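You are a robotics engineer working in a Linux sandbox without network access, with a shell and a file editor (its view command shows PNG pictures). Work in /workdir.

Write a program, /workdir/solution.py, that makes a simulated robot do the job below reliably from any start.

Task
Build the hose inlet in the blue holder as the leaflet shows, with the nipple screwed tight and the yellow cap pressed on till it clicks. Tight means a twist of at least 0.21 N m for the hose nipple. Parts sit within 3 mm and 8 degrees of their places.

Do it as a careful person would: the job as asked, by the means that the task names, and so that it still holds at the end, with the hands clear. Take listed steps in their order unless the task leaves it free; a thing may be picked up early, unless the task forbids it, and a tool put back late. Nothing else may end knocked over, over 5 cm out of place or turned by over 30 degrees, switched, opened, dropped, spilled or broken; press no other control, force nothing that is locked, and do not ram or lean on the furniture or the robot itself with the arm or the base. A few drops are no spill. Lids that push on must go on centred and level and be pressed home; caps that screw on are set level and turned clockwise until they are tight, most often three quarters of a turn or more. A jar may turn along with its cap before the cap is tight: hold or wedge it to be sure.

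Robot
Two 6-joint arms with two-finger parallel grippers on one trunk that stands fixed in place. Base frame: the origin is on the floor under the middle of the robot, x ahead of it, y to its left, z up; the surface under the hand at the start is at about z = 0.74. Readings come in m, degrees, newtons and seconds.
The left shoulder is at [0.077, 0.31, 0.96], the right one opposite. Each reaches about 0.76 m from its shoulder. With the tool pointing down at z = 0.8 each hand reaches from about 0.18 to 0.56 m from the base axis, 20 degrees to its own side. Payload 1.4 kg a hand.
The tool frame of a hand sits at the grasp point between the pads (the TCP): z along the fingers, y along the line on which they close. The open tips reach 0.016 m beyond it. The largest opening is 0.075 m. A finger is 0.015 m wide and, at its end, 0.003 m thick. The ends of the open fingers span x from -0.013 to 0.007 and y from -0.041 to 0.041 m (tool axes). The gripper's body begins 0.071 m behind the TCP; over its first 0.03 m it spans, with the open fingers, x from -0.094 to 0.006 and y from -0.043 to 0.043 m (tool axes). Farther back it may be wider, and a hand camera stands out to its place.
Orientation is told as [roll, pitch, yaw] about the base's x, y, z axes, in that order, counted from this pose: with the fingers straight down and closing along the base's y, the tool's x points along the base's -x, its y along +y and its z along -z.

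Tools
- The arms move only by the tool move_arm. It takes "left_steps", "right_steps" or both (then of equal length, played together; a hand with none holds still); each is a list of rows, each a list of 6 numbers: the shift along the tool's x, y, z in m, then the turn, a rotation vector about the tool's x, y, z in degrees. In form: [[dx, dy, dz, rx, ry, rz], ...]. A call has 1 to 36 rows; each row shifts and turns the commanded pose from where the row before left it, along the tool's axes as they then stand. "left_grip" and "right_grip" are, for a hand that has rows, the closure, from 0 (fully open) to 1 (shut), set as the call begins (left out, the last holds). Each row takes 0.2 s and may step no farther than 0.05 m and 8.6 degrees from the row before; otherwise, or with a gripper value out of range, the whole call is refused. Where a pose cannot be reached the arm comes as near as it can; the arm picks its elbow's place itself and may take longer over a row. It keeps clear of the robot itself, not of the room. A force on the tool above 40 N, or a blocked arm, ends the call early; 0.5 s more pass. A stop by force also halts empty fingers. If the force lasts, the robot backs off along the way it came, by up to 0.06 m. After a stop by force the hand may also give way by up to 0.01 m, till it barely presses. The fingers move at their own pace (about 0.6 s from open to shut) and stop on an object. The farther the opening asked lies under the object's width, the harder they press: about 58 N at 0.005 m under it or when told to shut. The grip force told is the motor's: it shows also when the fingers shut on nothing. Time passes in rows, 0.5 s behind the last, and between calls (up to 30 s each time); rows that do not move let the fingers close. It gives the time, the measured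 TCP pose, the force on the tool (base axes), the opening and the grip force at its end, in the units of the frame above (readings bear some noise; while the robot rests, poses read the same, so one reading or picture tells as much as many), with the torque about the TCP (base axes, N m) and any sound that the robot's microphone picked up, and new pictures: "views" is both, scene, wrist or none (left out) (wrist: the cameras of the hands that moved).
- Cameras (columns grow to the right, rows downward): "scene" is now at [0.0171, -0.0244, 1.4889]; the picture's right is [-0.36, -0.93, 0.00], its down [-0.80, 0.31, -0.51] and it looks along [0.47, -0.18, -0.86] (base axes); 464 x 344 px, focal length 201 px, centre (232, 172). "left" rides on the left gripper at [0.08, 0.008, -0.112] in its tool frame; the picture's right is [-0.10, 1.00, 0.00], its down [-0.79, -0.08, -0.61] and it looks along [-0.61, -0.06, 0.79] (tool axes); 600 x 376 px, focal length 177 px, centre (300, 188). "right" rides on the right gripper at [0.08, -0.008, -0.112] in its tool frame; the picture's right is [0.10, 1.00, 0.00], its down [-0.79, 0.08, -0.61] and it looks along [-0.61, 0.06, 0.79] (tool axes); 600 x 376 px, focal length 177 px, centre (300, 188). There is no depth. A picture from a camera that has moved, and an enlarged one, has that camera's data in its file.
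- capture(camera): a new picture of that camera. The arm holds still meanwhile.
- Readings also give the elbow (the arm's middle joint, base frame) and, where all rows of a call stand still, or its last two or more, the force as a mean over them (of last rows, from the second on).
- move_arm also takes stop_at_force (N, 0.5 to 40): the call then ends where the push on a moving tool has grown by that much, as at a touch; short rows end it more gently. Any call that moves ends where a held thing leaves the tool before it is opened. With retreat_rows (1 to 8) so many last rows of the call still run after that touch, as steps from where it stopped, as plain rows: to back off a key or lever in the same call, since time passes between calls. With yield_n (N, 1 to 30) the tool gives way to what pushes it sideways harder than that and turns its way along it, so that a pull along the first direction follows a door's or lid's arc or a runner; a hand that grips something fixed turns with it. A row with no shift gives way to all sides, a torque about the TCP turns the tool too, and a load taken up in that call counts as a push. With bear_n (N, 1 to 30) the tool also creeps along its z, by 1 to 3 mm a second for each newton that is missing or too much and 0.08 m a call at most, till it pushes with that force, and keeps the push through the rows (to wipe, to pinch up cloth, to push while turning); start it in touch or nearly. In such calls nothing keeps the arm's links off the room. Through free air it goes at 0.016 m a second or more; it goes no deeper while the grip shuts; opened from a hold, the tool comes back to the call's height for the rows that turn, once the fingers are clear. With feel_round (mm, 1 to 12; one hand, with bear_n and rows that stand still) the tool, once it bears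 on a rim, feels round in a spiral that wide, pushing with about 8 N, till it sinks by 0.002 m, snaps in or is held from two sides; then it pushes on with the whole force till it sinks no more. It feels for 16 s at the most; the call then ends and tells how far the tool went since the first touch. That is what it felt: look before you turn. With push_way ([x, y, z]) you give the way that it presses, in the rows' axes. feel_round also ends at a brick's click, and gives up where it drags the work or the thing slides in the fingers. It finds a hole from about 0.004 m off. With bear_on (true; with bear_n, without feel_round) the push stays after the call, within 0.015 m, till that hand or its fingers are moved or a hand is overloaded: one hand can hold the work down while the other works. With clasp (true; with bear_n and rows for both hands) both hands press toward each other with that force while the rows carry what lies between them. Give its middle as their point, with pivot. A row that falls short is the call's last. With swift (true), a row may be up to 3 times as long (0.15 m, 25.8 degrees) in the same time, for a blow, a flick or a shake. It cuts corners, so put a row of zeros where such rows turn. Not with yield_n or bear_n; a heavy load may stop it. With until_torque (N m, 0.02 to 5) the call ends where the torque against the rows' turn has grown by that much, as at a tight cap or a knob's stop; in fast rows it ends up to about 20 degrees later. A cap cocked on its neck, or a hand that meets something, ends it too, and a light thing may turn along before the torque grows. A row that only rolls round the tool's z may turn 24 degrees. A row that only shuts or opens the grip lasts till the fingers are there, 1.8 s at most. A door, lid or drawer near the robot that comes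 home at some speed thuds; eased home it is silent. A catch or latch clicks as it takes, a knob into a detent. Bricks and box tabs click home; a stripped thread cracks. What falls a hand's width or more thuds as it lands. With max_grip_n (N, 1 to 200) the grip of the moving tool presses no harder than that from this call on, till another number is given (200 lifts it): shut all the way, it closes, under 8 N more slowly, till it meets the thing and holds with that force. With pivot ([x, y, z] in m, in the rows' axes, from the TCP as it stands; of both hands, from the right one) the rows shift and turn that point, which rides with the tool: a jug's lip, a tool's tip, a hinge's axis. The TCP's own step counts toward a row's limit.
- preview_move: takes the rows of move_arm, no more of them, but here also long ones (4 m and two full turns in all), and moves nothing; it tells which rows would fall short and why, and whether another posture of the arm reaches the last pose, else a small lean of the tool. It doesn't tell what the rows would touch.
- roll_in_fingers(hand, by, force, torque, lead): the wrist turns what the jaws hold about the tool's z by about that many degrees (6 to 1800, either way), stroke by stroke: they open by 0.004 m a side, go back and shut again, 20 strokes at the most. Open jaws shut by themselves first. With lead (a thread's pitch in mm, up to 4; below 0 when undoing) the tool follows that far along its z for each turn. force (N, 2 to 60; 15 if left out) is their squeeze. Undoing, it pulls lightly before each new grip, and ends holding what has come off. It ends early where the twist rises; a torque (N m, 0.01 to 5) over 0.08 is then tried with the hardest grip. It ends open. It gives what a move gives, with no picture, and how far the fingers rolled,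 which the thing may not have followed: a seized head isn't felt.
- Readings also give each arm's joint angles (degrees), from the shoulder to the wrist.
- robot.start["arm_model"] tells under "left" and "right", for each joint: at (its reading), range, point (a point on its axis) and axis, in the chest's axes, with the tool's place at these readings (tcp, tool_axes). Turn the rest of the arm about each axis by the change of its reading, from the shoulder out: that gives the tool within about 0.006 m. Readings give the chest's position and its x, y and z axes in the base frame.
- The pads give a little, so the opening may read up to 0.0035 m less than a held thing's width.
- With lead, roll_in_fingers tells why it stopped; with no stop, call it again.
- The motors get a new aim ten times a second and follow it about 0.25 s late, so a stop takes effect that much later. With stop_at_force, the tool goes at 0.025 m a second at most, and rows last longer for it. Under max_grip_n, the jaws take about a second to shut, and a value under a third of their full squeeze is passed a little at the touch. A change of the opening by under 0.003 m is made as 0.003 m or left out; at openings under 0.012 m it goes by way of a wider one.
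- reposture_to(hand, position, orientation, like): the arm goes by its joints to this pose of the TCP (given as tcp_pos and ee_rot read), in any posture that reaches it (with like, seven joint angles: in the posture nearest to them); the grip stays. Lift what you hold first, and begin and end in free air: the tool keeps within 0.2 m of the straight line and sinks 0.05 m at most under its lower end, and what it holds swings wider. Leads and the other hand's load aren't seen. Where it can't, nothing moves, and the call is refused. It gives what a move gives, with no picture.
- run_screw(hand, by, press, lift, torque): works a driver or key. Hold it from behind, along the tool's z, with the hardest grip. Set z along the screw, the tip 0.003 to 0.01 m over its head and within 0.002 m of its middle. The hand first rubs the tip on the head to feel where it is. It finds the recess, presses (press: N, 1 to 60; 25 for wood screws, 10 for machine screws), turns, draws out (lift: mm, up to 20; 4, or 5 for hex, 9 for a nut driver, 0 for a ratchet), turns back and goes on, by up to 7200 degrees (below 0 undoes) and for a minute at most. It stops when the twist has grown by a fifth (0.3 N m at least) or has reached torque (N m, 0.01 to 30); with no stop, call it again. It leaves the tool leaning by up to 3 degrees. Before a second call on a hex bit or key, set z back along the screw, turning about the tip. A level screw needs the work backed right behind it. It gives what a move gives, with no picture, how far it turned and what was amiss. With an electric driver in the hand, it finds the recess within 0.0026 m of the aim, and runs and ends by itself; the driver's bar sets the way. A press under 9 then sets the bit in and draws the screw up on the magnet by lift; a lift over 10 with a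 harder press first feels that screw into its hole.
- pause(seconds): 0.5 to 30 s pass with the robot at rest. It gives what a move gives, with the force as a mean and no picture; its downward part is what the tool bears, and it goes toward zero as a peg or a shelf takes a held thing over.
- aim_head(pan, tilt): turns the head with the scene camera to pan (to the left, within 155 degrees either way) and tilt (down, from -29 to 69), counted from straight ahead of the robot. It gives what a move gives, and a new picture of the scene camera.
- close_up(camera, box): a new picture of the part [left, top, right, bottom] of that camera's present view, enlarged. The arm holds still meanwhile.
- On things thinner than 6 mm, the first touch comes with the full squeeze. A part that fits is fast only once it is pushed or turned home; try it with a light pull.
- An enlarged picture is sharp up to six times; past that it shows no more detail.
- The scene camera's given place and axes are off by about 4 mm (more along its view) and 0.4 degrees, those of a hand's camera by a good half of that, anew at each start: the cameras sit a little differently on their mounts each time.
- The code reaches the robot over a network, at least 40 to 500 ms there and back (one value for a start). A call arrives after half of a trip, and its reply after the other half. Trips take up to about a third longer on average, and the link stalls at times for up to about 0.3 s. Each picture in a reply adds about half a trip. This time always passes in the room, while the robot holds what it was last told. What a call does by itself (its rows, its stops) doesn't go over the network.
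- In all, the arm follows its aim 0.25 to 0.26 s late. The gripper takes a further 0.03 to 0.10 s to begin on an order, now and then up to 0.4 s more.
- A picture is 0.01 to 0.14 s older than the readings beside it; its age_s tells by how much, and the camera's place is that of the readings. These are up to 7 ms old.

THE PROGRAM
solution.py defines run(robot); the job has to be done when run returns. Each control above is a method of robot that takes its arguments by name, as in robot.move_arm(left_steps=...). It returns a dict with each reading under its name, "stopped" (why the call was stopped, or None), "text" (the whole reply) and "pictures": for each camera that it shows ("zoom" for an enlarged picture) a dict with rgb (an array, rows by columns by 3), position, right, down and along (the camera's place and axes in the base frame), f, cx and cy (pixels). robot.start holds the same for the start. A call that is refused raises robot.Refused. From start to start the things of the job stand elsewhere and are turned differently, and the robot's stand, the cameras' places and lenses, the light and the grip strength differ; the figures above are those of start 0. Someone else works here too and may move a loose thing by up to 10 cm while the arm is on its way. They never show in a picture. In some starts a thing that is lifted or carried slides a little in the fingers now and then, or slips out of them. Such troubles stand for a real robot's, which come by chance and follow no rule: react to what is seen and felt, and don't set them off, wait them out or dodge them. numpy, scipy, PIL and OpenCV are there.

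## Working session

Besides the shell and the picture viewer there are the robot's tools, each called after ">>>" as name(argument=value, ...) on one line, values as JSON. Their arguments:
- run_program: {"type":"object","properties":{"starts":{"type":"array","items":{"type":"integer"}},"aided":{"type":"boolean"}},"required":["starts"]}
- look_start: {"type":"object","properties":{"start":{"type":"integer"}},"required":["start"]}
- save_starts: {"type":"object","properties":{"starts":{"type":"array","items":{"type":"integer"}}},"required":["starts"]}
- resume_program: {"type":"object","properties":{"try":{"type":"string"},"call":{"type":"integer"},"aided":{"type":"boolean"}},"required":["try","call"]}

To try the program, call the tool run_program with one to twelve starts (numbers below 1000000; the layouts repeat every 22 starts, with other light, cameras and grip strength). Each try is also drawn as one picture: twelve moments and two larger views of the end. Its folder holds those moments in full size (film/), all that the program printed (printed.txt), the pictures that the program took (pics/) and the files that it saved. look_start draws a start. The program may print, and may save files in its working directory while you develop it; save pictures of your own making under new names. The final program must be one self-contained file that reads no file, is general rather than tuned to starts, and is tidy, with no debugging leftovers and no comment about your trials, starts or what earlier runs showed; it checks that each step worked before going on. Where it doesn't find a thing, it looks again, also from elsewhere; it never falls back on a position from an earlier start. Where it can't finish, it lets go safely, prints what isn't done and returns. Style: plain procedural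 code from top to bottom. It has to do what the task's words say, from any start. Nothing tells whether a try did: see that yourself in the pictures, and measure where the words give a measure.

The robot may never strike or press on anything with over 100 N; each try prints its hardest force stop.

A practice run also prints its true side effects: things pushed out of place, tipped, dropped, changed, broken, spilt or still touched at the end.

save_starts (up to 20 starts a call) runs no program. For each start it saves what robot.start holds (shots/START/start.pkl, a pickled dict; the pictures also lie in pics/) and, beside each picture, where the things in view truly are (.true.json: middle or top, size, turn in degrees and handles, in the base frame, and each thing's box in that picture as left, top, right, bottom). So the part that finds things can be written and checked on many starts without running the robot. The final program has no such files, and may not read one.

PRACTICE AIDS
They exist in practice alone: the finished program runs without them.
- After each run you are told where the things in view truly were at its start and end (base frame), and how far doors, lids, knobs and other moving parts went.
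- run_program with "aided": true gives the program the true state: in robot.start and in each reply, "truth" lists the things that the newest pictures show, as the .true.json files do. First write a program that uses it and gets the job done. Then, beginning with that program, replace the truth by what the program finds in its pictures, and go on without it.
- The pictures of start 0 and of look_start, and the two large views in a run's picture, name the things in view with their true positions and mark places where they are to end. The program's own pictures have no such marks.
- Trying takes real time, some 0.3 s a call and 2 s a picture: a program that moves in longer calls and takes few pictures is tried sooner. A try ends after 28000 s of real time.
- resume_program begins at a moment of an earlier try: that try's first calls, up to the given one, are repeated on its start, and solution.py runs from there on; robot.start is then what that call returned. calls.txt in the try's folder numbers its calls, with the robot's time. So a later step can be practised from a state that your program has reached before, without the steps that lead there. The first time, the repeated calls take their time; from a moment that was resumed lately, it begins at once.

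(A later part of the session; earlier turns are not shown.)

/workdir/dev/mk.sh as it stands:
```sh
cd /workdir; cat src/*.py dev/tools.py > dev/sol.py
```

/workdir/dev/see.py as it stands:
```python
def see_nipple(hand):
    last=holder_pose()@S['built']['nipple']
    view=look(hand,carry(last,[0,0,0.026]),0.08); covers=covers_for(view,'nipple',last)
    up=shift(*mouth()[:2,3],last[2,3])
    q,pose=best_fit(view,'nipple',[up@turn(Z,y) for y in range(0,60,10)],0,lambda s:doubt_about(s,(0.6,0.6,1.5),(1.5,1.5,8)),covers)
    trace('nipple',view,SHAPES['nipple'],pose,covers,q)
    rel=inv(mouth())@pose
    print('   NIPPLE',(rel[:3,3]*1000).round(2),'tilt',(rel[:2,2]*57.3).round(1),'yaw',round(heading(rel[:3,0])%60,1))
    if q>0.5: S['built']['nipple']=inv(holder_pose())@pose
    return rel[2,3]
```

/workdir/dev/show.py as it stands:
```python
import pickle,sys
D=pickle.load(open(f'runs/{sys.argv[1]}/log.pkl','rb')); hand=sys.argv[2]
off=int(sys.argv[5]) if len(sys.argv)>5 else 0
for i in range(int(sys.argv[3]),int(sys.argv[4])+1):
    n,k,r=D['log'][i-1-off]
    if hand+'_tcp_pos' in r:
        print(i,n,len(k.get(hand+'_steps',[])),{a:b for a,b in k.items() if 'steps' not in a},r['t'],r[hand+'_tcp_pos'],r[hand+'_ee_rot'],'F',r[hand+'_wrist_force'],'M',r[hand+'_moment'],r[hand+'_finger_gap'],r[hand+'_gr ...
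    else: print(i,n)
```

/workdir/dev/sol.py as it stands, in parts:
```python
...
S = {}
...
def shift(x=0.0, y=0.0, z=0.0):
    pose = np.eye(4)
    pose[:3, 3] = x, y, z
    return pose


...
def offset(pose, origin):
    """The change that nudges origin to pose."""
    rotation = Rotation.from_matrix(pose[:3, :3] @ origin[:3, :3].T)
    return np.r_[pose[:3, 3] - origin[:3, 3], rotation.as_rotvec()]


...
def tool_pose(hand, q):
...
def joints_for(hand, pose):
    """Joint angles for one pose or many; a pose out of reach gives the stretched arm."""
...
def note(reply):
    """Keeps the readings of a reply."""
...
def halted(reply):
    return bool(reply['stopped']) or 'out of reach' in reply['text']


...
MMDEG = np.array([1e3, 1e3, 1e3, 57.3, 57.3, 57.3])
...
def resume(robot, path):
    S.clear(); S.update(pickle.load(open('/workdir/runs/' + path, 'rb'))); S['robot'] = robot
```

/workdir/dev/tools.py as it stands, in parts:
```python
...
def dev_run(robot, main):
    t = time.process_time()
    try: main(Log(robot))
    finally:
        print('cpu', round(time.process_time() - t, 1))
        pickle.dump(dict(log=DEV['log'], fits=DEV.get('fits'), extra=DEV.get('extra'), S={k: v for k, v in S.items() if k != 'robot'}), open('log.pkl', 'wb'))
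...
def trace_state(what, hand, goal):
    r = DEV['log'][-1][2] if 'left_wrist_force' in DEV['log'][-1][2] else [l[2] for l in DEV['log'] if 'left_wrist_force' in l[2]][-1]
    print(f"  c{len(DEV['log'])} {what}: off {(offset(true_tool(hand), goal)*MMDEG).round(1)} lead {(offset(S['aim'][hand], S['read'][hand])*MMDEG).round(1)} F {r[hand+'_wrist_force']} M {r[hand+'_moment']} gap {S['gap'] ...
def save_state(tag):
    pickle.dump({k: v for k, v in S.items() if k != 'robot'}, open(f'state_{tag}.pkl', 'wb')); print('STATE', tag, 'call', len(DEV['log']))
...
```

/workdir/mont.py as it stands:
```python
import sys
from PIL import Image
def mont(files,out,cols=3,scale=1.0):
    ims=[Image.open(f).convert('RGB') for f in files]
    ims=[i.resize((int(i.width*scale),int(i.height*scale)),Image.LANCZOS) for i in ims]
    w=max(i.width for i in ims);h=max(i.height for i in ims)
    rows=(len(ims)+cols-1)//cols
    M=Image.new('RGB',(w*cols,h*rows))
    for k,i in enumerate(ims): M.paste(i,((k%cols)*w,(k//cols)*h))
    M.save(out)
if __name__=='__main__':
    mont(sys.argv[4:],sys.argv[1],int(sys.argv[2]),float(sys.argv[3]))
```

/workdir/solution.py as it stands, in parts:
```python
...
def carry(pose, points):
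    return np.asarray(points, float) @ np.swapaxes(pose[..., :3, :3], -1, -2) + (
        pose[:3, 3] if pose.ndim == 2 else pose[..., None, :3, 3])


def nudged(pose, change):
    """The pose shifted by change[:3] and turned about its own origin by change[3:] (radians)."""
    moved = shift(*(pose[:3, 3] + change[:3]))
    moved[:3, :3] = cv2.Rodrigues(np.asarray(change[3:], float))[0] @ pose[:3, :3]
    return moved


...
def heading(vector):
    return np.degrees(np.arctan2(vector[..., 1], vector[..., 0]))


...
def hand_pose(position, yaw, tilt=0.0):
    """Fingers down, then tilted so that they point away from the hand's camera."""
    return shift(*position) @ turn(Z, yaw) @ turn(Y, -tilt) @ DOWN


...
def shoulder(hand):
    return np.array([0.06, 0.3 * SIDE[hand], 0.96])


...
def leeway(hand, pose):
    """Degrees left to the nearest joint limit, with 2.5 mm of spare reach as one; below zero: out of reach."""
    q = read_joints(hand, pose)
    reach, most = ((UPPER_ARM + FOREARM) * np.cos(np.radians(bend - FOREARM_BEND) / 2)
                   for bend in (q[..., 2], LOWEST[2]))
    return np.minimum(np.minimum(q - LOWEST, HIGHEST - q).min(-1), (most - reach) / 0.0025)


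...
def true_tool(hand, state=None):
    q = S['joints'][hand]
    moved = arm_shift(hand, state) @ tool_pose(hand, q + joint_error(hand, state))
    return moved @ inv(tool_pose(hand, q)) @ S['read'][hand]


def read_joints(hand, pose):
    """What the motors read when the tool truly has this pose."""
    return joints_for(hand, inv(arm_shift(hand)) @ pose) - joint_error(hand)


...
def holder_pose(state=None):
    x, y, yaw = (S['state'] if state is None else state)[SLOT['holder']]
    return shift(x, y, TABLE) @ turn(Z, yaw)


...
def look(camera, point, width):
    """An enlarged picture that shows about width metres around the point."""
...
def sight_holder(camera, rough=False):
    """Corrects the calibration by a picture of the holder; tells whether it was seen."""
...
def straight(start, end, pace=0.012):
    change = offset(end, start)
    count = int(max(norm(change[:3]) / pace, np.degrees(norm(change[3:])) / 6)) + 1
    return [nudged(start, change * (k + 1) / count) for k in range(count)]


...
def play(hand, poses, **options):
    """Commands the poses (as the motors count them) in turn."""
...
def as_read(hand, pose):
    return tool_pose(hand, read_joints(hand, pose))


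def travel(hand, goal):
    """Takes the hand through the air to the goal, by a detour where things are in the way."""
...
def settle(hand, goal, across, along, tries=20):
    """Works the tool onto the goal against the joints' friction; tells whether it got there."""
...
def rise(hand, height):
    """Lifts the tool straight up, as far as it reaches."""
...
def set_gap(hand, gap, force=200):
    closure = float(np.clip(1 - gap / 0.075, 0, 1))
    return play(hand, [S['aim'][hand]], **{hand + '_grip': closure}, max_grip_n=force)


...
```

>>> resume_program(try="026_start2", call=740)

```text
start 2: the program ran to its end; ended at 1064 s after 78 calls; force stops 0; side effects: none; picture: runs/028_start2/film.png
truly, at the start (base frame, m): inlet elbow middle [0.512, -0.115, 0.761], turned 78.0 degrees; mesh strainer middle [0.571, -0.092, 0.747], turned 23.0 degrees; fibre gasket middle [0.354, 0.09, 0.761], turned -91.0 degrees; hose nipple middle [0.574, 0.178, 0.753], turned 48.0 degrees; dust cap middle [0.6, -0.017, 0.75], turned -152.0 degrees; inlet parts board middle [0.354, 0.09, 0.751], turned -91.0 degrees
truly, at the end (base frame, m): inlet elbow middle [0.45, -0.012, 0.781], turned -90.0 degrees; hose nipple middle [0.45, 0.0, 0.819], turned 27.0 degrees; dust cap middle [0.45, 0.0, 0.839], turned -161.0 degrees; inlet parts board middle [0.354, 0.09, 0.751], turned -91.0 degrees; leaflet middle [0.773, -0.085, 0.873], turned -95.0 degrees
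 -1.4, 0.3] M [0.04, 0.04, 0.0] gap 0.0184 grip 14.9
  c52 d8: off [-0.3 -0.5 -3.8  0.3 -0.4  0.2] lead [-1.4  0.2  0.2  0.6  0.4 -0.2] F [-0.5, -0.6, 0.5] M [0.02, 0.0, 0.0] gap 0.0184 grip 15.1
  [15] c53 held cap left q=0.98 [-1.   0.1 -0.1  0.3 -0.5  0.5]
    cap [-0.495 -0.35  -4.315]
  c54 d11: off [-0.6 -0.1 -8.   0.6 -0.2  0.3] lead [-1.2 -0.2  1.4  0.3  0.2 -0.3] F [-1.1, 1.7, 1.3] M [0.04, 0.07, -0.04] gap 0.0184 grip 14.8
  c55 d14: off [ -0.6  -1.  -11.1   0.5  -0.3   0.3] lead [-1.1  0.7  1.5  0.4  0.3 -0.3] F [0.2, 0.7, -0.1] M [0.03, -0.01, -0.01] gap 0.0184 grip 14.7
  [16] c56 held cap left q=0.96 [-0.1  0.5  0.   0.1  0.1  0.4]
    cap [ -0.058  -0.063 -11.494]
  c57 d17: off [ -0.4  -0.6 -13.5   0.4  -0.4   0.2] lead [-1.2  0.2  0.9  0.5  0.3 -0.2] F [-0.2, 0.1, 0.0] M [0.0, 0.03, 0.04] gap 0.0184 grip 15.3
  c58 d20: off [  0.8  -0.6 -16.1   0.3  -0.5   0.3] lead [-2.4  0.2  0.4  0.6  0.5 -0.3] F [0.2, -0.6, 1.8] M [0.05, 0.06, -0.03] gap 0.0184 grip 14.7
  [17] c59 held cap left q=0.96 [-0.1 -0.7  0.  -0.1 -0.5 -0.5]
    cap [  0.415  -0.858 -16.184]
  c60 d24: off [  1.1  -2.3 -16.    0.1  -0.9   0.2] lead [-2.6  1.9 -3.8  0.8  0.8 -0.2] F [-0.5, 1.4, 3.2] M [0.04, 0.09, -0.05] gap 0.0184 grip 15.2
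  [18] c61 held cap left q=0.98 [0.2 0.1 0.  0.2 0.  0.5]
    cap [  0.959  -2.347 -16.37 ]
  c62 d28: off [  2.   -3.1 -16.   -0.1  -1.2   0.3] lead [-3.5  2.6 -7.9  1.   1.2 -0.3] F [-0.6, 1.5, 3.8] M [0.07, 0.04, 0.01] gap 0.0184 grip 14.1
  [19] c63 held cap left q=0.93 [-0.1  0.2 -0.   0.1  0.2  0.3]
    cap [  2.42   -3.002 -16.293]
  c64 d32: off [  4.1  -4.7 -15.8  -0.7  -1.9   0.3] lead [ -5.5   4.1 -12.3   1.5   1.8  -0.3] F [1.1, -0.4, 5.4] M [0.06, 0.1, 0.0] gap 0.0184 grip 14.9
  [20] c65 held cap left q=0.96 [ 0.  -0.   0.   0.  -0.1  0. ]
    cap [  4.815  -4.942 -16.168]
  c66 d36: off [  6.   -5.6 -16.3  -1.   -2.3   0.3] lead [ -7.3   4.9 -15.9   1.9   2.3  -0.3] F [-1.6, 1.7, 5.1] M [0.07, 0.12, -0.01] gap 0.0184 grip 14.5
  [21] c67 held cap left q=0.99 [-0.2 -0.2 -0.1  0.  -0.4 -0. ]
    cap [  6.583  -6.25  -16.256]
  c68 d40: off [  6.9  -6.2 -16.5  -1.3  -2.6   0.3] lead [ -8.1   5.5 -19.8   2.1   2.5  -0.4] F [-2.1, 2.0, 6.0] M [0.09, 0.18, 0.03] gap 0.0184 grip 15.0
  [22] c69 held cap left q=0.98 [ 0.1  0.  -0.1 -0.   0.3 -0.3]
    cap [  7.54   -6.833 -16.443]
  [23] c77 holder left q=0.95 [ 1.9  0.4  0.4 -0.1 -0.1  0.3]
  [24] c78 nipple left q=0.43 
   NIPPLE [ 0.02  0.14 -9.52] tilt [0.  0.2] yaw 56.4
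cpu 4.2
```

```bash
cd /workdir && sh dev/mk.sh && cat > dev/stiff.py <<'E'
import sys; sys.path.insert(0,'dev')
from sol import *
def jac(hand,q):
    P=tool_pose(hand,q); return np.array([offset(p,P) for p in tool_pose(hand,q+1e-3*np.eye(6))]).T/np.radians(1e-3)
A=[];B=[]
for run,st in (('026_start2','025_start2/state_tight.pkl'),('027_start2','026_start2/state_tight4.pkl'),('028_start2','026_start2/state_tight4.pkl')):
    resume(None,st); D=pickle.load(open(f'runs/{run}/log.pkl','rb')); hand='left'; aim=S['aim'][hand]
    for n,k,r in D['log']:
        if n!='move_arm' or hand+'_steps' not in k: continue
        note(r)
        for row in k[hand+'_steps']:
            T=shift(*row[:3]); T[:3,:3]=Rotation.from_rotvec(np.radians(row[3:])).as_matrix(); aim=aim@T
        if halted(r): aim=S['read'][hand]; continue
        q=joints_for(hand,S['read'][hand]); dq=joints_for(hand,aim)-q
        tau=-jac(hand,q).T@np.r_[r[hand+'_wrist_force'],r[hand+'_moment']]
        A.append(np.radians(dq)); B.append(tau)
A=np.array(A);B=np.array(B)
for j in range(6):
    c=np.polyfit(A[:,j],B[:,j],1); print(j,c.round(2),'res',np.std(B[:,j]-np.polyval(c,A[:,j])).round(3),'sd tau',B[:,j].std().round(2),'sd dq',np.degrees(A[:,j].std()).round(2),np.corrcoef(A[:,j],B[:,j])[0,1].round(2))
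print(np.c_[np.degrees(A[-20:]),B[-20:]].round(2))
E
python dev/stiff.py
```

```text
0 [3.48 0.03] res 0.297 sd tau 0.3 sd dq 0.15 0.03
1 [28.41  0.2 ] res 0.645 sd tau 0.7 sd dq 0.56 0.4
2 [0.9  0.09] res 0.933 sd tau 0.93 sd dq 0.74 0.01
3 [ 5.91 -0.13] res 0.748 sd tau 0.75 sd dq 0.75 0.1
4 [ 9.23 -0.03] res 0.102 sd tau 0.11 sd dq 0.19 0.29
5 [8.15 0.01] res 0.097 sd tau 0.21 sd dq 1.31 0.89
[[ 0.18 -0.   -0.89  1.65  0.01 -0.21  0.23 -0.14 -0.69 -0.48 -0.1   0.03]
 [ 0.17 -0.02 -0.57  1.24  0.02 -0.22  0.05 -0.19 -0.37 -0.21 -0.02  0.05]
 [ 0.12 -0.06 -0.32  1.22 -0.03 -0.24 -0.04  0.26  0.72  0.43  0.01 -0.01]
 [ 0.12  0.1  -0.54  1.09  0.06 -0.18 -0.38  0.22  0.16  0.05  0.12 -0.02]
 [ 0.13 -0.1  -0.37  0.82 -0.   -0.21  0.26  0.35 -0.26 -0.34 -0.08  0.07]
 [ 0.02 -0.16 -0.35  0.95 -0.08 -0.29  0.32 -0.09 -0.14 -0.09 -0.13  0.06]
 [ 0.11  0.   -0.51  1.07  0.06 -0.2   0.02 -0.04 -0.09 -0.07 -0.   -0.04]
 [ 0.19 -0.03 -0.44  1.23  0.02 -0.2  -0.2   0.82  0.71  0.25  0.07  0.01]
 [ 0.02  0.35 -0.18  0.98 -0.07 -0.21  0.33  1.29  0.58  0.01 -0.1   0.07]
 [-0.02  0.74  0.04  0.76 -0.21 -0.27  0.4   1.58  0.76  0.08 -0.18  0.06]
 [ 0.01  1.12  0.12  1.11 -0.16 -0.23  0.19  2.56  2.12  0.78 -0.08  0.  ]
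 [ 0.07  1.44  0.21  1.32 -0.17 -0.2   0.14  2.07  0.87  0.02 -0.06  0.02]
 [ 0.08  1.82  0.44  1.01 -0.17 -0.23  0.14  2.39  0.94 -0.04 -0.06 -0.02]
 [-0.    0.4  -0.71  1.28 -0.11  0.   -0.48  1.23  0.73  0.1   0.14 -0.06]
 [-0.01 -0.07 -0.45  1.08 -0.16 -0.05 -0.03  0.04 -0.2  -0.16 -0.01  0.02]
 [-0.02 -0.95 -0.9   1.71 -0.11 -0.07 -0.   -0.28 -0.97 -0.59 -0.03  0.01]
 [ 0.09 -0.63 -1.06  1.98 -0.02 -0.32  0.29  0.14  1.04  0.7  -0.1  -0.05]
 [ 0.02 -0.49 -1.44  2.22 -0.01 -0.3   0.51 -0.43 -0.06  0.09 -0.18  0.02]
 [ 0.07 -0.29 -1.62  2.2   0.03 -0.26  0.41 -0.82 -0.5  -0.11 -0.13  0.03]
 [ 0.24 -0.43 -1.06  2.07  0.13 -0.28 -0.37  0.47  1.05  0.63  0.11 -0.09]]
```

```bash
cd /workdir && cat > /tmp/t.py <<'E'
import sys; sys.path.insert(0,'dev')
from sol import *
def jac(hand,q):
    P=tool_pose(hand,q); return np.array([offset(p,P) for p in tool_pose(hand,q+1e-3*np.eye(6))]).T/np.radians(1e-3)
D=pickle.load(open('runs/028_start2/log.pkl','rb')); S.update(D['S']); hand='left'
r=D['log'][57][2]; note(r); q=S['joints'][hand]; print(q, r['left_ee_rot']); J=jac(hand,q)
for k4 in (10,20,40):
    K=np.array([80,80,80,k4,10,10.]); dq=J.T@np.r_[0,0,-5,0,0,0]/K; print(k4,np.degrees(dq),(J@dq)*MMDEG)
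print(J.T@np.r_[0,0,-5,0,0,0])
E
python /tmp/t.py; python dev/show.py 028_start2 left 56 72 | cut -c1-200;  python mont.py /tmp/a.png 3 0.8 runs/028_start2/fit_01[17].jpg runs/028_start2/fit_02[24].jpg runs/028_start2/fit_00[24].jpg
```

```text
[ 40.   29.4 101.7   9.8  94.5   7.5] [-1.6, -39.3, -30.4]
10 [ 0.     1.688  1.224  3.369 -0.163 -0.028] [-17.563  14.147 -28.11    3.955   4.883  -0.124]
20 [ 0.     1.688  1.224  1.684 -0.163 -0.028] [-12.746  10.105 -24.653   2.872   3.593  -0.124]
40 [ 0.     1.688  1.224  0.842 -0.163 -0.028] [-10.338   8.084 -22.924   2.331   2.947  -0.124]
[ 0.     2.356  1.708  0.588 -0.028 -0.005]
56 close_up
57 move_arm 4 {} 1044.0 [0.4396, -0.0104, 0.8628] [-1.6, -39.1, -30.5] F [-0.2, 0.1, 0.0] M [0.0, 0.03, 0.04] 0.0184 15.3 
58 move_arm 4 {} 1045.4 [0.4408, -0.0104, 0.8603] [-1.6, -39.3, -30.4] F [0.2, -0.6, 1.8] M [0.05, 0.06, -0.03] 0.0184 14.7 
59 close_up
60 move_arm 5 {} 1047.3 [0.441, -0.0121, 0.8605] [-1.6, -39.7, -30.5] F [-0.5, 1.4, 3.2] M [0.04, 0.09, -0.05] 0.0184 15.2 
61 close_up
62 move_arm 5 {} 1049.2 [0.4419, -0.0128, 0.8606] [-1.6, -40.1, -30.4] F [-0.6, 1.5, 3.8] M [0.07, 0.04, 0.01] 0.0184 14.1 
63 close_up
64 move_arm 5 {} 1051.0 [0.4439, -0.0143, 0.861] [-1.8, -40.9, -30.3] F [1.1, -0.4, 5.4] M [0.06, 0.1, 0.0] 0.0184 14.9 
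65 close_up
66 move_arm 5 {} 1052.9 [0.4457, -0.0151, 0.8606] [-1.9, -41.5, -30.2] F [-1.6, 1.7, 5.1] M [0.07, 0.12, -0.01] 0.0184 14.5 
67 close_up
68 move_arm 5 {} 1054.8 [0.4465, -0.0157, 0.8605] [-2.0, -41.8, -30.1] F [-2.1, 2.0, 6.0] M [0.09, 0.18, 0.03] 0.0184 15.0 
69 close_up
70 move_arm 2 {} 1056.0 [0.4476, -0.0164, 0.8623] [-2.2, -42.7, -30.0] F [-1.0, -0.5, 3.1] M [0.13, 0.17, 0.03] 0.0184 14.1 
71 move_arm 1 {'left_grip': 0.5733333333333333, 'max_grip_n': 200} 1057.0 [0.4476, -0.0163, 0.8595] [-2.1, -42.3, -30.0] F [-0.7, 0.5, 0.3] M [0.03, 0.0, 0.0] 0.0324 0.0 
72 move_arm 3 {} 1058.4 [0.4463, -0.0154, 0.8642] [-2.0, -41.6, -30.1] F [-2.4, 1.9, -0.1] M [-0.02, -0.06, 0.02] 0.0324 0.0 
```

View /tmp/a.png

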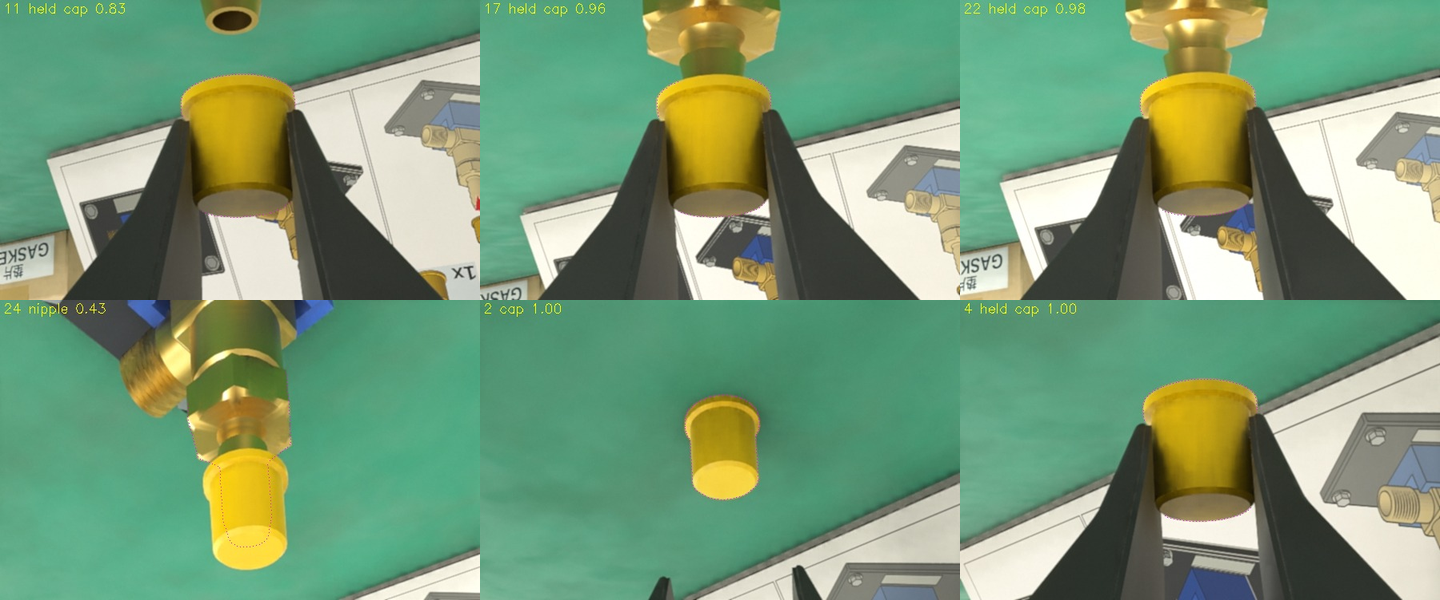

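```bash
cd /workdir && grep STATE runs/028_start2/printed.txt; cat > dev/exp15.py <<'E'
def barb(): return shift(*carry(holder_pose()@S['built']['nipple'],[0,0,0.052]))
STIFF=np.radians([80,80,80,40,10,10.])
def pressing(hand,pose,force):
    q=read_joints(hand,pose); P=tool_pose(hand,q)
    dz=(tool_pose(hand,q+1e-3*np.eye(6))@shift(z=0.016))[:,2,3]-(P@shift(z=0.016))[2,3]
    return tool_pose(hand,q-force*dz/np.radians(1e-3)/STIFF)
def main(robot):
    D=pickle.load(open('/workdir/runs/028_start2/log.pkl','rb')); S.update(D['S']); S['robot']=robot
    hand='left'; top=barb()@shift(z=0.005); S['built']['cap']=inv(holder_pose())@barb()@shift(z=-0.016)
    az=heading(top[:3,3]-shoulder(hand))
    for tilt in range(10,40,5):
        g=hand_pose(top[:3,3],az,tilt)@shift(-0.002,0,-0.016)
        if leeway(hand,shift(z=0.02)@g)>4: break
    print(tilt); set_gap(hand,0); travel(hand,shift(z=0.015)@g); sight_holder(hand)
    settle(hand,shift(z=0.004)@g,0.001,0.002); trace_state('above',hand,g); save_state('press')
    bias=offset(S['aim'][hand],S['read'][hand])*[1,1,1,0,0,0]; side=np.zeros(6)
    for F in (0,1,2,4,6,8,10,12,14,16,18,20,23,26,29,32):
        r=play(hand,straight(S['aim'][hand],nudged(pressing(hand,g,F),bias*[1,1,0,0,0,0]+side),0.004)); trace_state(f'F{F}',hand,g)
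        side[:2]-=0.6*offset(true_tool(hand),g)[:2]
        if F%8==0: v=look(hand,top[:3,3],0.07); cv2.imwrite(f'press_{F}.png',v['rgb'][...,::-1])
        if r['stopped'] or 'click' in r['text']: break
    v=look(hand,top[:3,3],0.07); cv2.imwrite(f'press_99.png',v['rgb'][...,::-1])
    play(hand,straight(S['aim'][hand],as_read(hand,g),0.006)); trace_state('off',hand,g); rise(hand,0.03)
def run(robot): dev_run(robot,main)
E
cat src/*.py dev/tools.py dev/common.py dev/see.py dev/exp15.py > solution.py
```

```text
STATE cap_above call 48
```

>>> resume_program(try="028_start2", call=818)

```text
start 2: the program ran to its end; ended at 1096 s after 30 calls; force stops 0; side effects: none; picture: runs/029_start2/film.png
truly, at the start (base frame, m): inlet elbow middle [0.512, -0.115, 0.761], turned 78.0 degrees; mesh strainer middle [0.571, -0.092, 0.747], turned 23.0 degrees; fibre gasket middle [0.354, 0.09, 0.761], turned -91.0 degrees; hose nipple middle [0.574, 0.178, 0.753], turned 48.0 degrees; dust cap middle [0.6, -0.017, 0.75], turned -152.0 degrees; inlet parts board middle [0.354, 0.09, 0.751], turned -91.0 degrees
truly, at the end (base frame, m): inlet elbow middle [0.45, -0.012, 0.781], turned -90.0 degrees; hose nipple middle [0.45, 0.0, 0.819], turned 27.0 degrees; dust cap middle [0.45, 0.0, 0.838], turned -161.0 degrees; inlet parts board middle [0.354, 0.09, 0.751], turned -91.0 degrees; leaflet middle [0.773, -0.085, 0.873], turned -95.0 degrees
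  0.4  0.5  0.3 -0.2] F [0.0, 0.9, 2.1] M [0.04, 0.03, -0.02] gap 0.0 grip 38.0
  c9 F1: off [-0.2 -0.6 -0.9 -0.7 -0.6  0.2] lead [-1.6  2.9 -3.1  1.   1.  -0.2] F [0.3, -0.6, 3.9] M [-0.01, 0.01, 0.0] gap 0.0 grip 38.3
  c10 F2: off [ 0.1 -0.1 -1.1 -0.7 -0.5  0.3] lead [-3.1  3.8 -6.7  1.5  1.4 -0.3] F [1.9, -0.4, 3.3] M [0.04, 0.02, 0.02] gap 0.0 grip 37.9
  c11 F4: off [ 0.1  0.2 -1.5 -0.7 -0.5  0.3] lead [ -5.5   5.6 -13.7   2.2   2.2  -0.3] F [1.8, -2.6, 2.9] M [0.04, 0.03, 0.02] gap 0.0 grip 38.2
  c12 F6: off [-1.8  0.7 -3.3 -0.3 -0.2  0.2] lead [ -6.1   7.2 -19.1   2.6   2.8  -0.2] F [-3.5, 2.6, 5.2] M [0.0, -0.01, -0.02] gap 0.0 grip 38.0
  c13 F8: off [-2.1  0.5 -4.7 -0.3  0.2  0.1] lead [ -7.4   9.2 -25.    3.3   3.3  -0. ] F [0.9, -0.8, 6.9] M [0.02, 0.04, 0.02] gap 0.0 grip 38.5
  c15 F10: off [-1.4  1.4 -5.1 -0.2  0.5  0.1] lead [ -9.6  10.3 -31.7   3.9   3.9  -0.1] F [-1.0, -0.2, 8.5] M [0.05, 0.06, -0.01] gap 0.0 grip 38.0
  c16 F12: off [-1.3  0.9 -6.1 -0.2  0.7  0.1] lead [-11.8  12.3 -37.8   4.6   4.5  -0.1] F [-0.8, 0.9, 10.4] M [0.06, 0.06, 0.03] gap 0.0 grip 37.9
  c17 F14: off [-1.4  0.1 -6.8  0.1  1.1  0. ] lead [-13.7  15.  -44.    5.    5.   -0. ] F [-0.9, 0.5, 14.4] M [0.12, 0.14, -0.01] gap 0.0 grip 37.9
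  c18 F16: off [-1.2  0.2 -6.9  0.4  1.1  0.1] lead [-16.1  17.3 -50.8   5.5   5.8  -0.1] F [3.4, -1.7, 16.2] M [0.1, 0.11, -0.03] gap 0.0 grip 38.1
  c20 F18: off [-1.2  0.7 -7.7  0.4  1.4  0. ] lead [-18.4  19.3 -56.8   6.2   6.4  -0.1] F [-1.9, 0.7, 17.5] M [0.07, 0.1, -0.01] gap 0.0 grip 37.4
  c21 F20: off [-1.4  0.3 -8.1  0.4  1.4  0. ] lead [-20.6  21.9 -63.1   7.    7.3  -0.1] F [0.1, 0.9, 18.9] M [0.11, 0.12, 0.03] gap 0.0 grip 37.8
  c22 F23: off [-1.4  0.3 -9.2  0.8  1.8  0. ] lead [-24.7  25.9 -71.8   7.6   8.2  -0.1] F [-1.9, 0.9, 20.3] M [0.12, 0.11, 0.01] gap 0.0 grip 37.9
  c23 F26: off [ -2.    1.4 -11.2   1.    2.    0. ] lead [-28.3  28.8 -79.4   8.5   9.3  -0.1] F [-0.9, 0.1, 25.1] M [0.15, 0.21, 0.01] gap 0.0 grip 37.7
  c24 move_arm None ['heard: snap']
  c24 F29: off [ -1.9   1.4 -12.3   1.3   2.5   0. ] lead [-32.5  32.4 -87.8   9.4  10.1  -0.2] F [-2.2, 0.0, 26.3] M [0.15, 0.11, -0.02] gap 0.0 grip 38.0
  c25 F32: off [ -2.5   2.  -17.    1.8   3.2   0. ] lead [-36.2  35.5 -92.   10.   10.7  -0.2] F [-2.9, -0.1, 28.4] M [0.09, 0.09, -0.03] gap 0.0 grip 38.5
  c28 off: off [-0.6 -0.5 -1.7 -0.7 -0.5  0.3] lead [ 0.7  0.5  1.4  0.7  0.5 -0.3] F [0.1, 0.5, 0.4] M [0.0, 0.05, -0.02] gap 0.0 grip 38.0
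cpu 0.3
```

```bash
cd /workdir && head -8 runs/029_start2/printed.txt | cut -c1-170; python mont.py /tmp/a.png 3 0.8 runs/029_start2/press_{0,8,16,32,99}.png runs/029_start2/film/11*
```

```text
10
  [1] c3 holder left q=0.92 [ 0.7  0.1 -0.2 -0.2  0.2 -0. ]
  c6 above: off [ 0.5  0.7  4.6 -0.1 -0.2  0.2] lead [-0.7  0.9  0.9  0.9  0.7 -0.4] F [0.3, -0.2, 0.0] M [0.06, 0.04, 0.01] gap 0.0 grip 37.7
STATE press call 6
  c7 F0: off [ 0.  -0.8 -0.5 -0.5 -0.4  0.2] lead [-0.7  1.7  0.4  0.5  0.3 -0.2] F [0.0, 0.9, 2.1] M [0.04, 0.03, -0.02] gap 0.0 grip 38.0
  c9 F1: off [-0.2 -0.6 -0.9 -0.7 -0.6  0.2] lead [-1.6  2.9 -3.1  1.   1.  -0.2] F [0.3, -0.6, 3.9] M [-0.01, 0.01, 0.0] gap 0.0 grip 38.3
  c10 F2: off [ 0.1 -0.1 -1.1 -0.7 -0.5  0.3] lead [-3.1  3.8 -6.7  1.5  1.4 -0.3] F [1.9, -0.4, 3.3] M [0.04, 0.02, 0.02] gap 0.0 grip 37.9
  c11 F4: off [ 0.1  0.2 -1.5 -0.7 -0.5  0.3] lead [ -5.5   5.6 -13.7   2.2   2.2  -0.3] F [1.8, -2.6, 2.9] M [0.04, 0.03, 0.02] gap 0.0 grip 38.2
```

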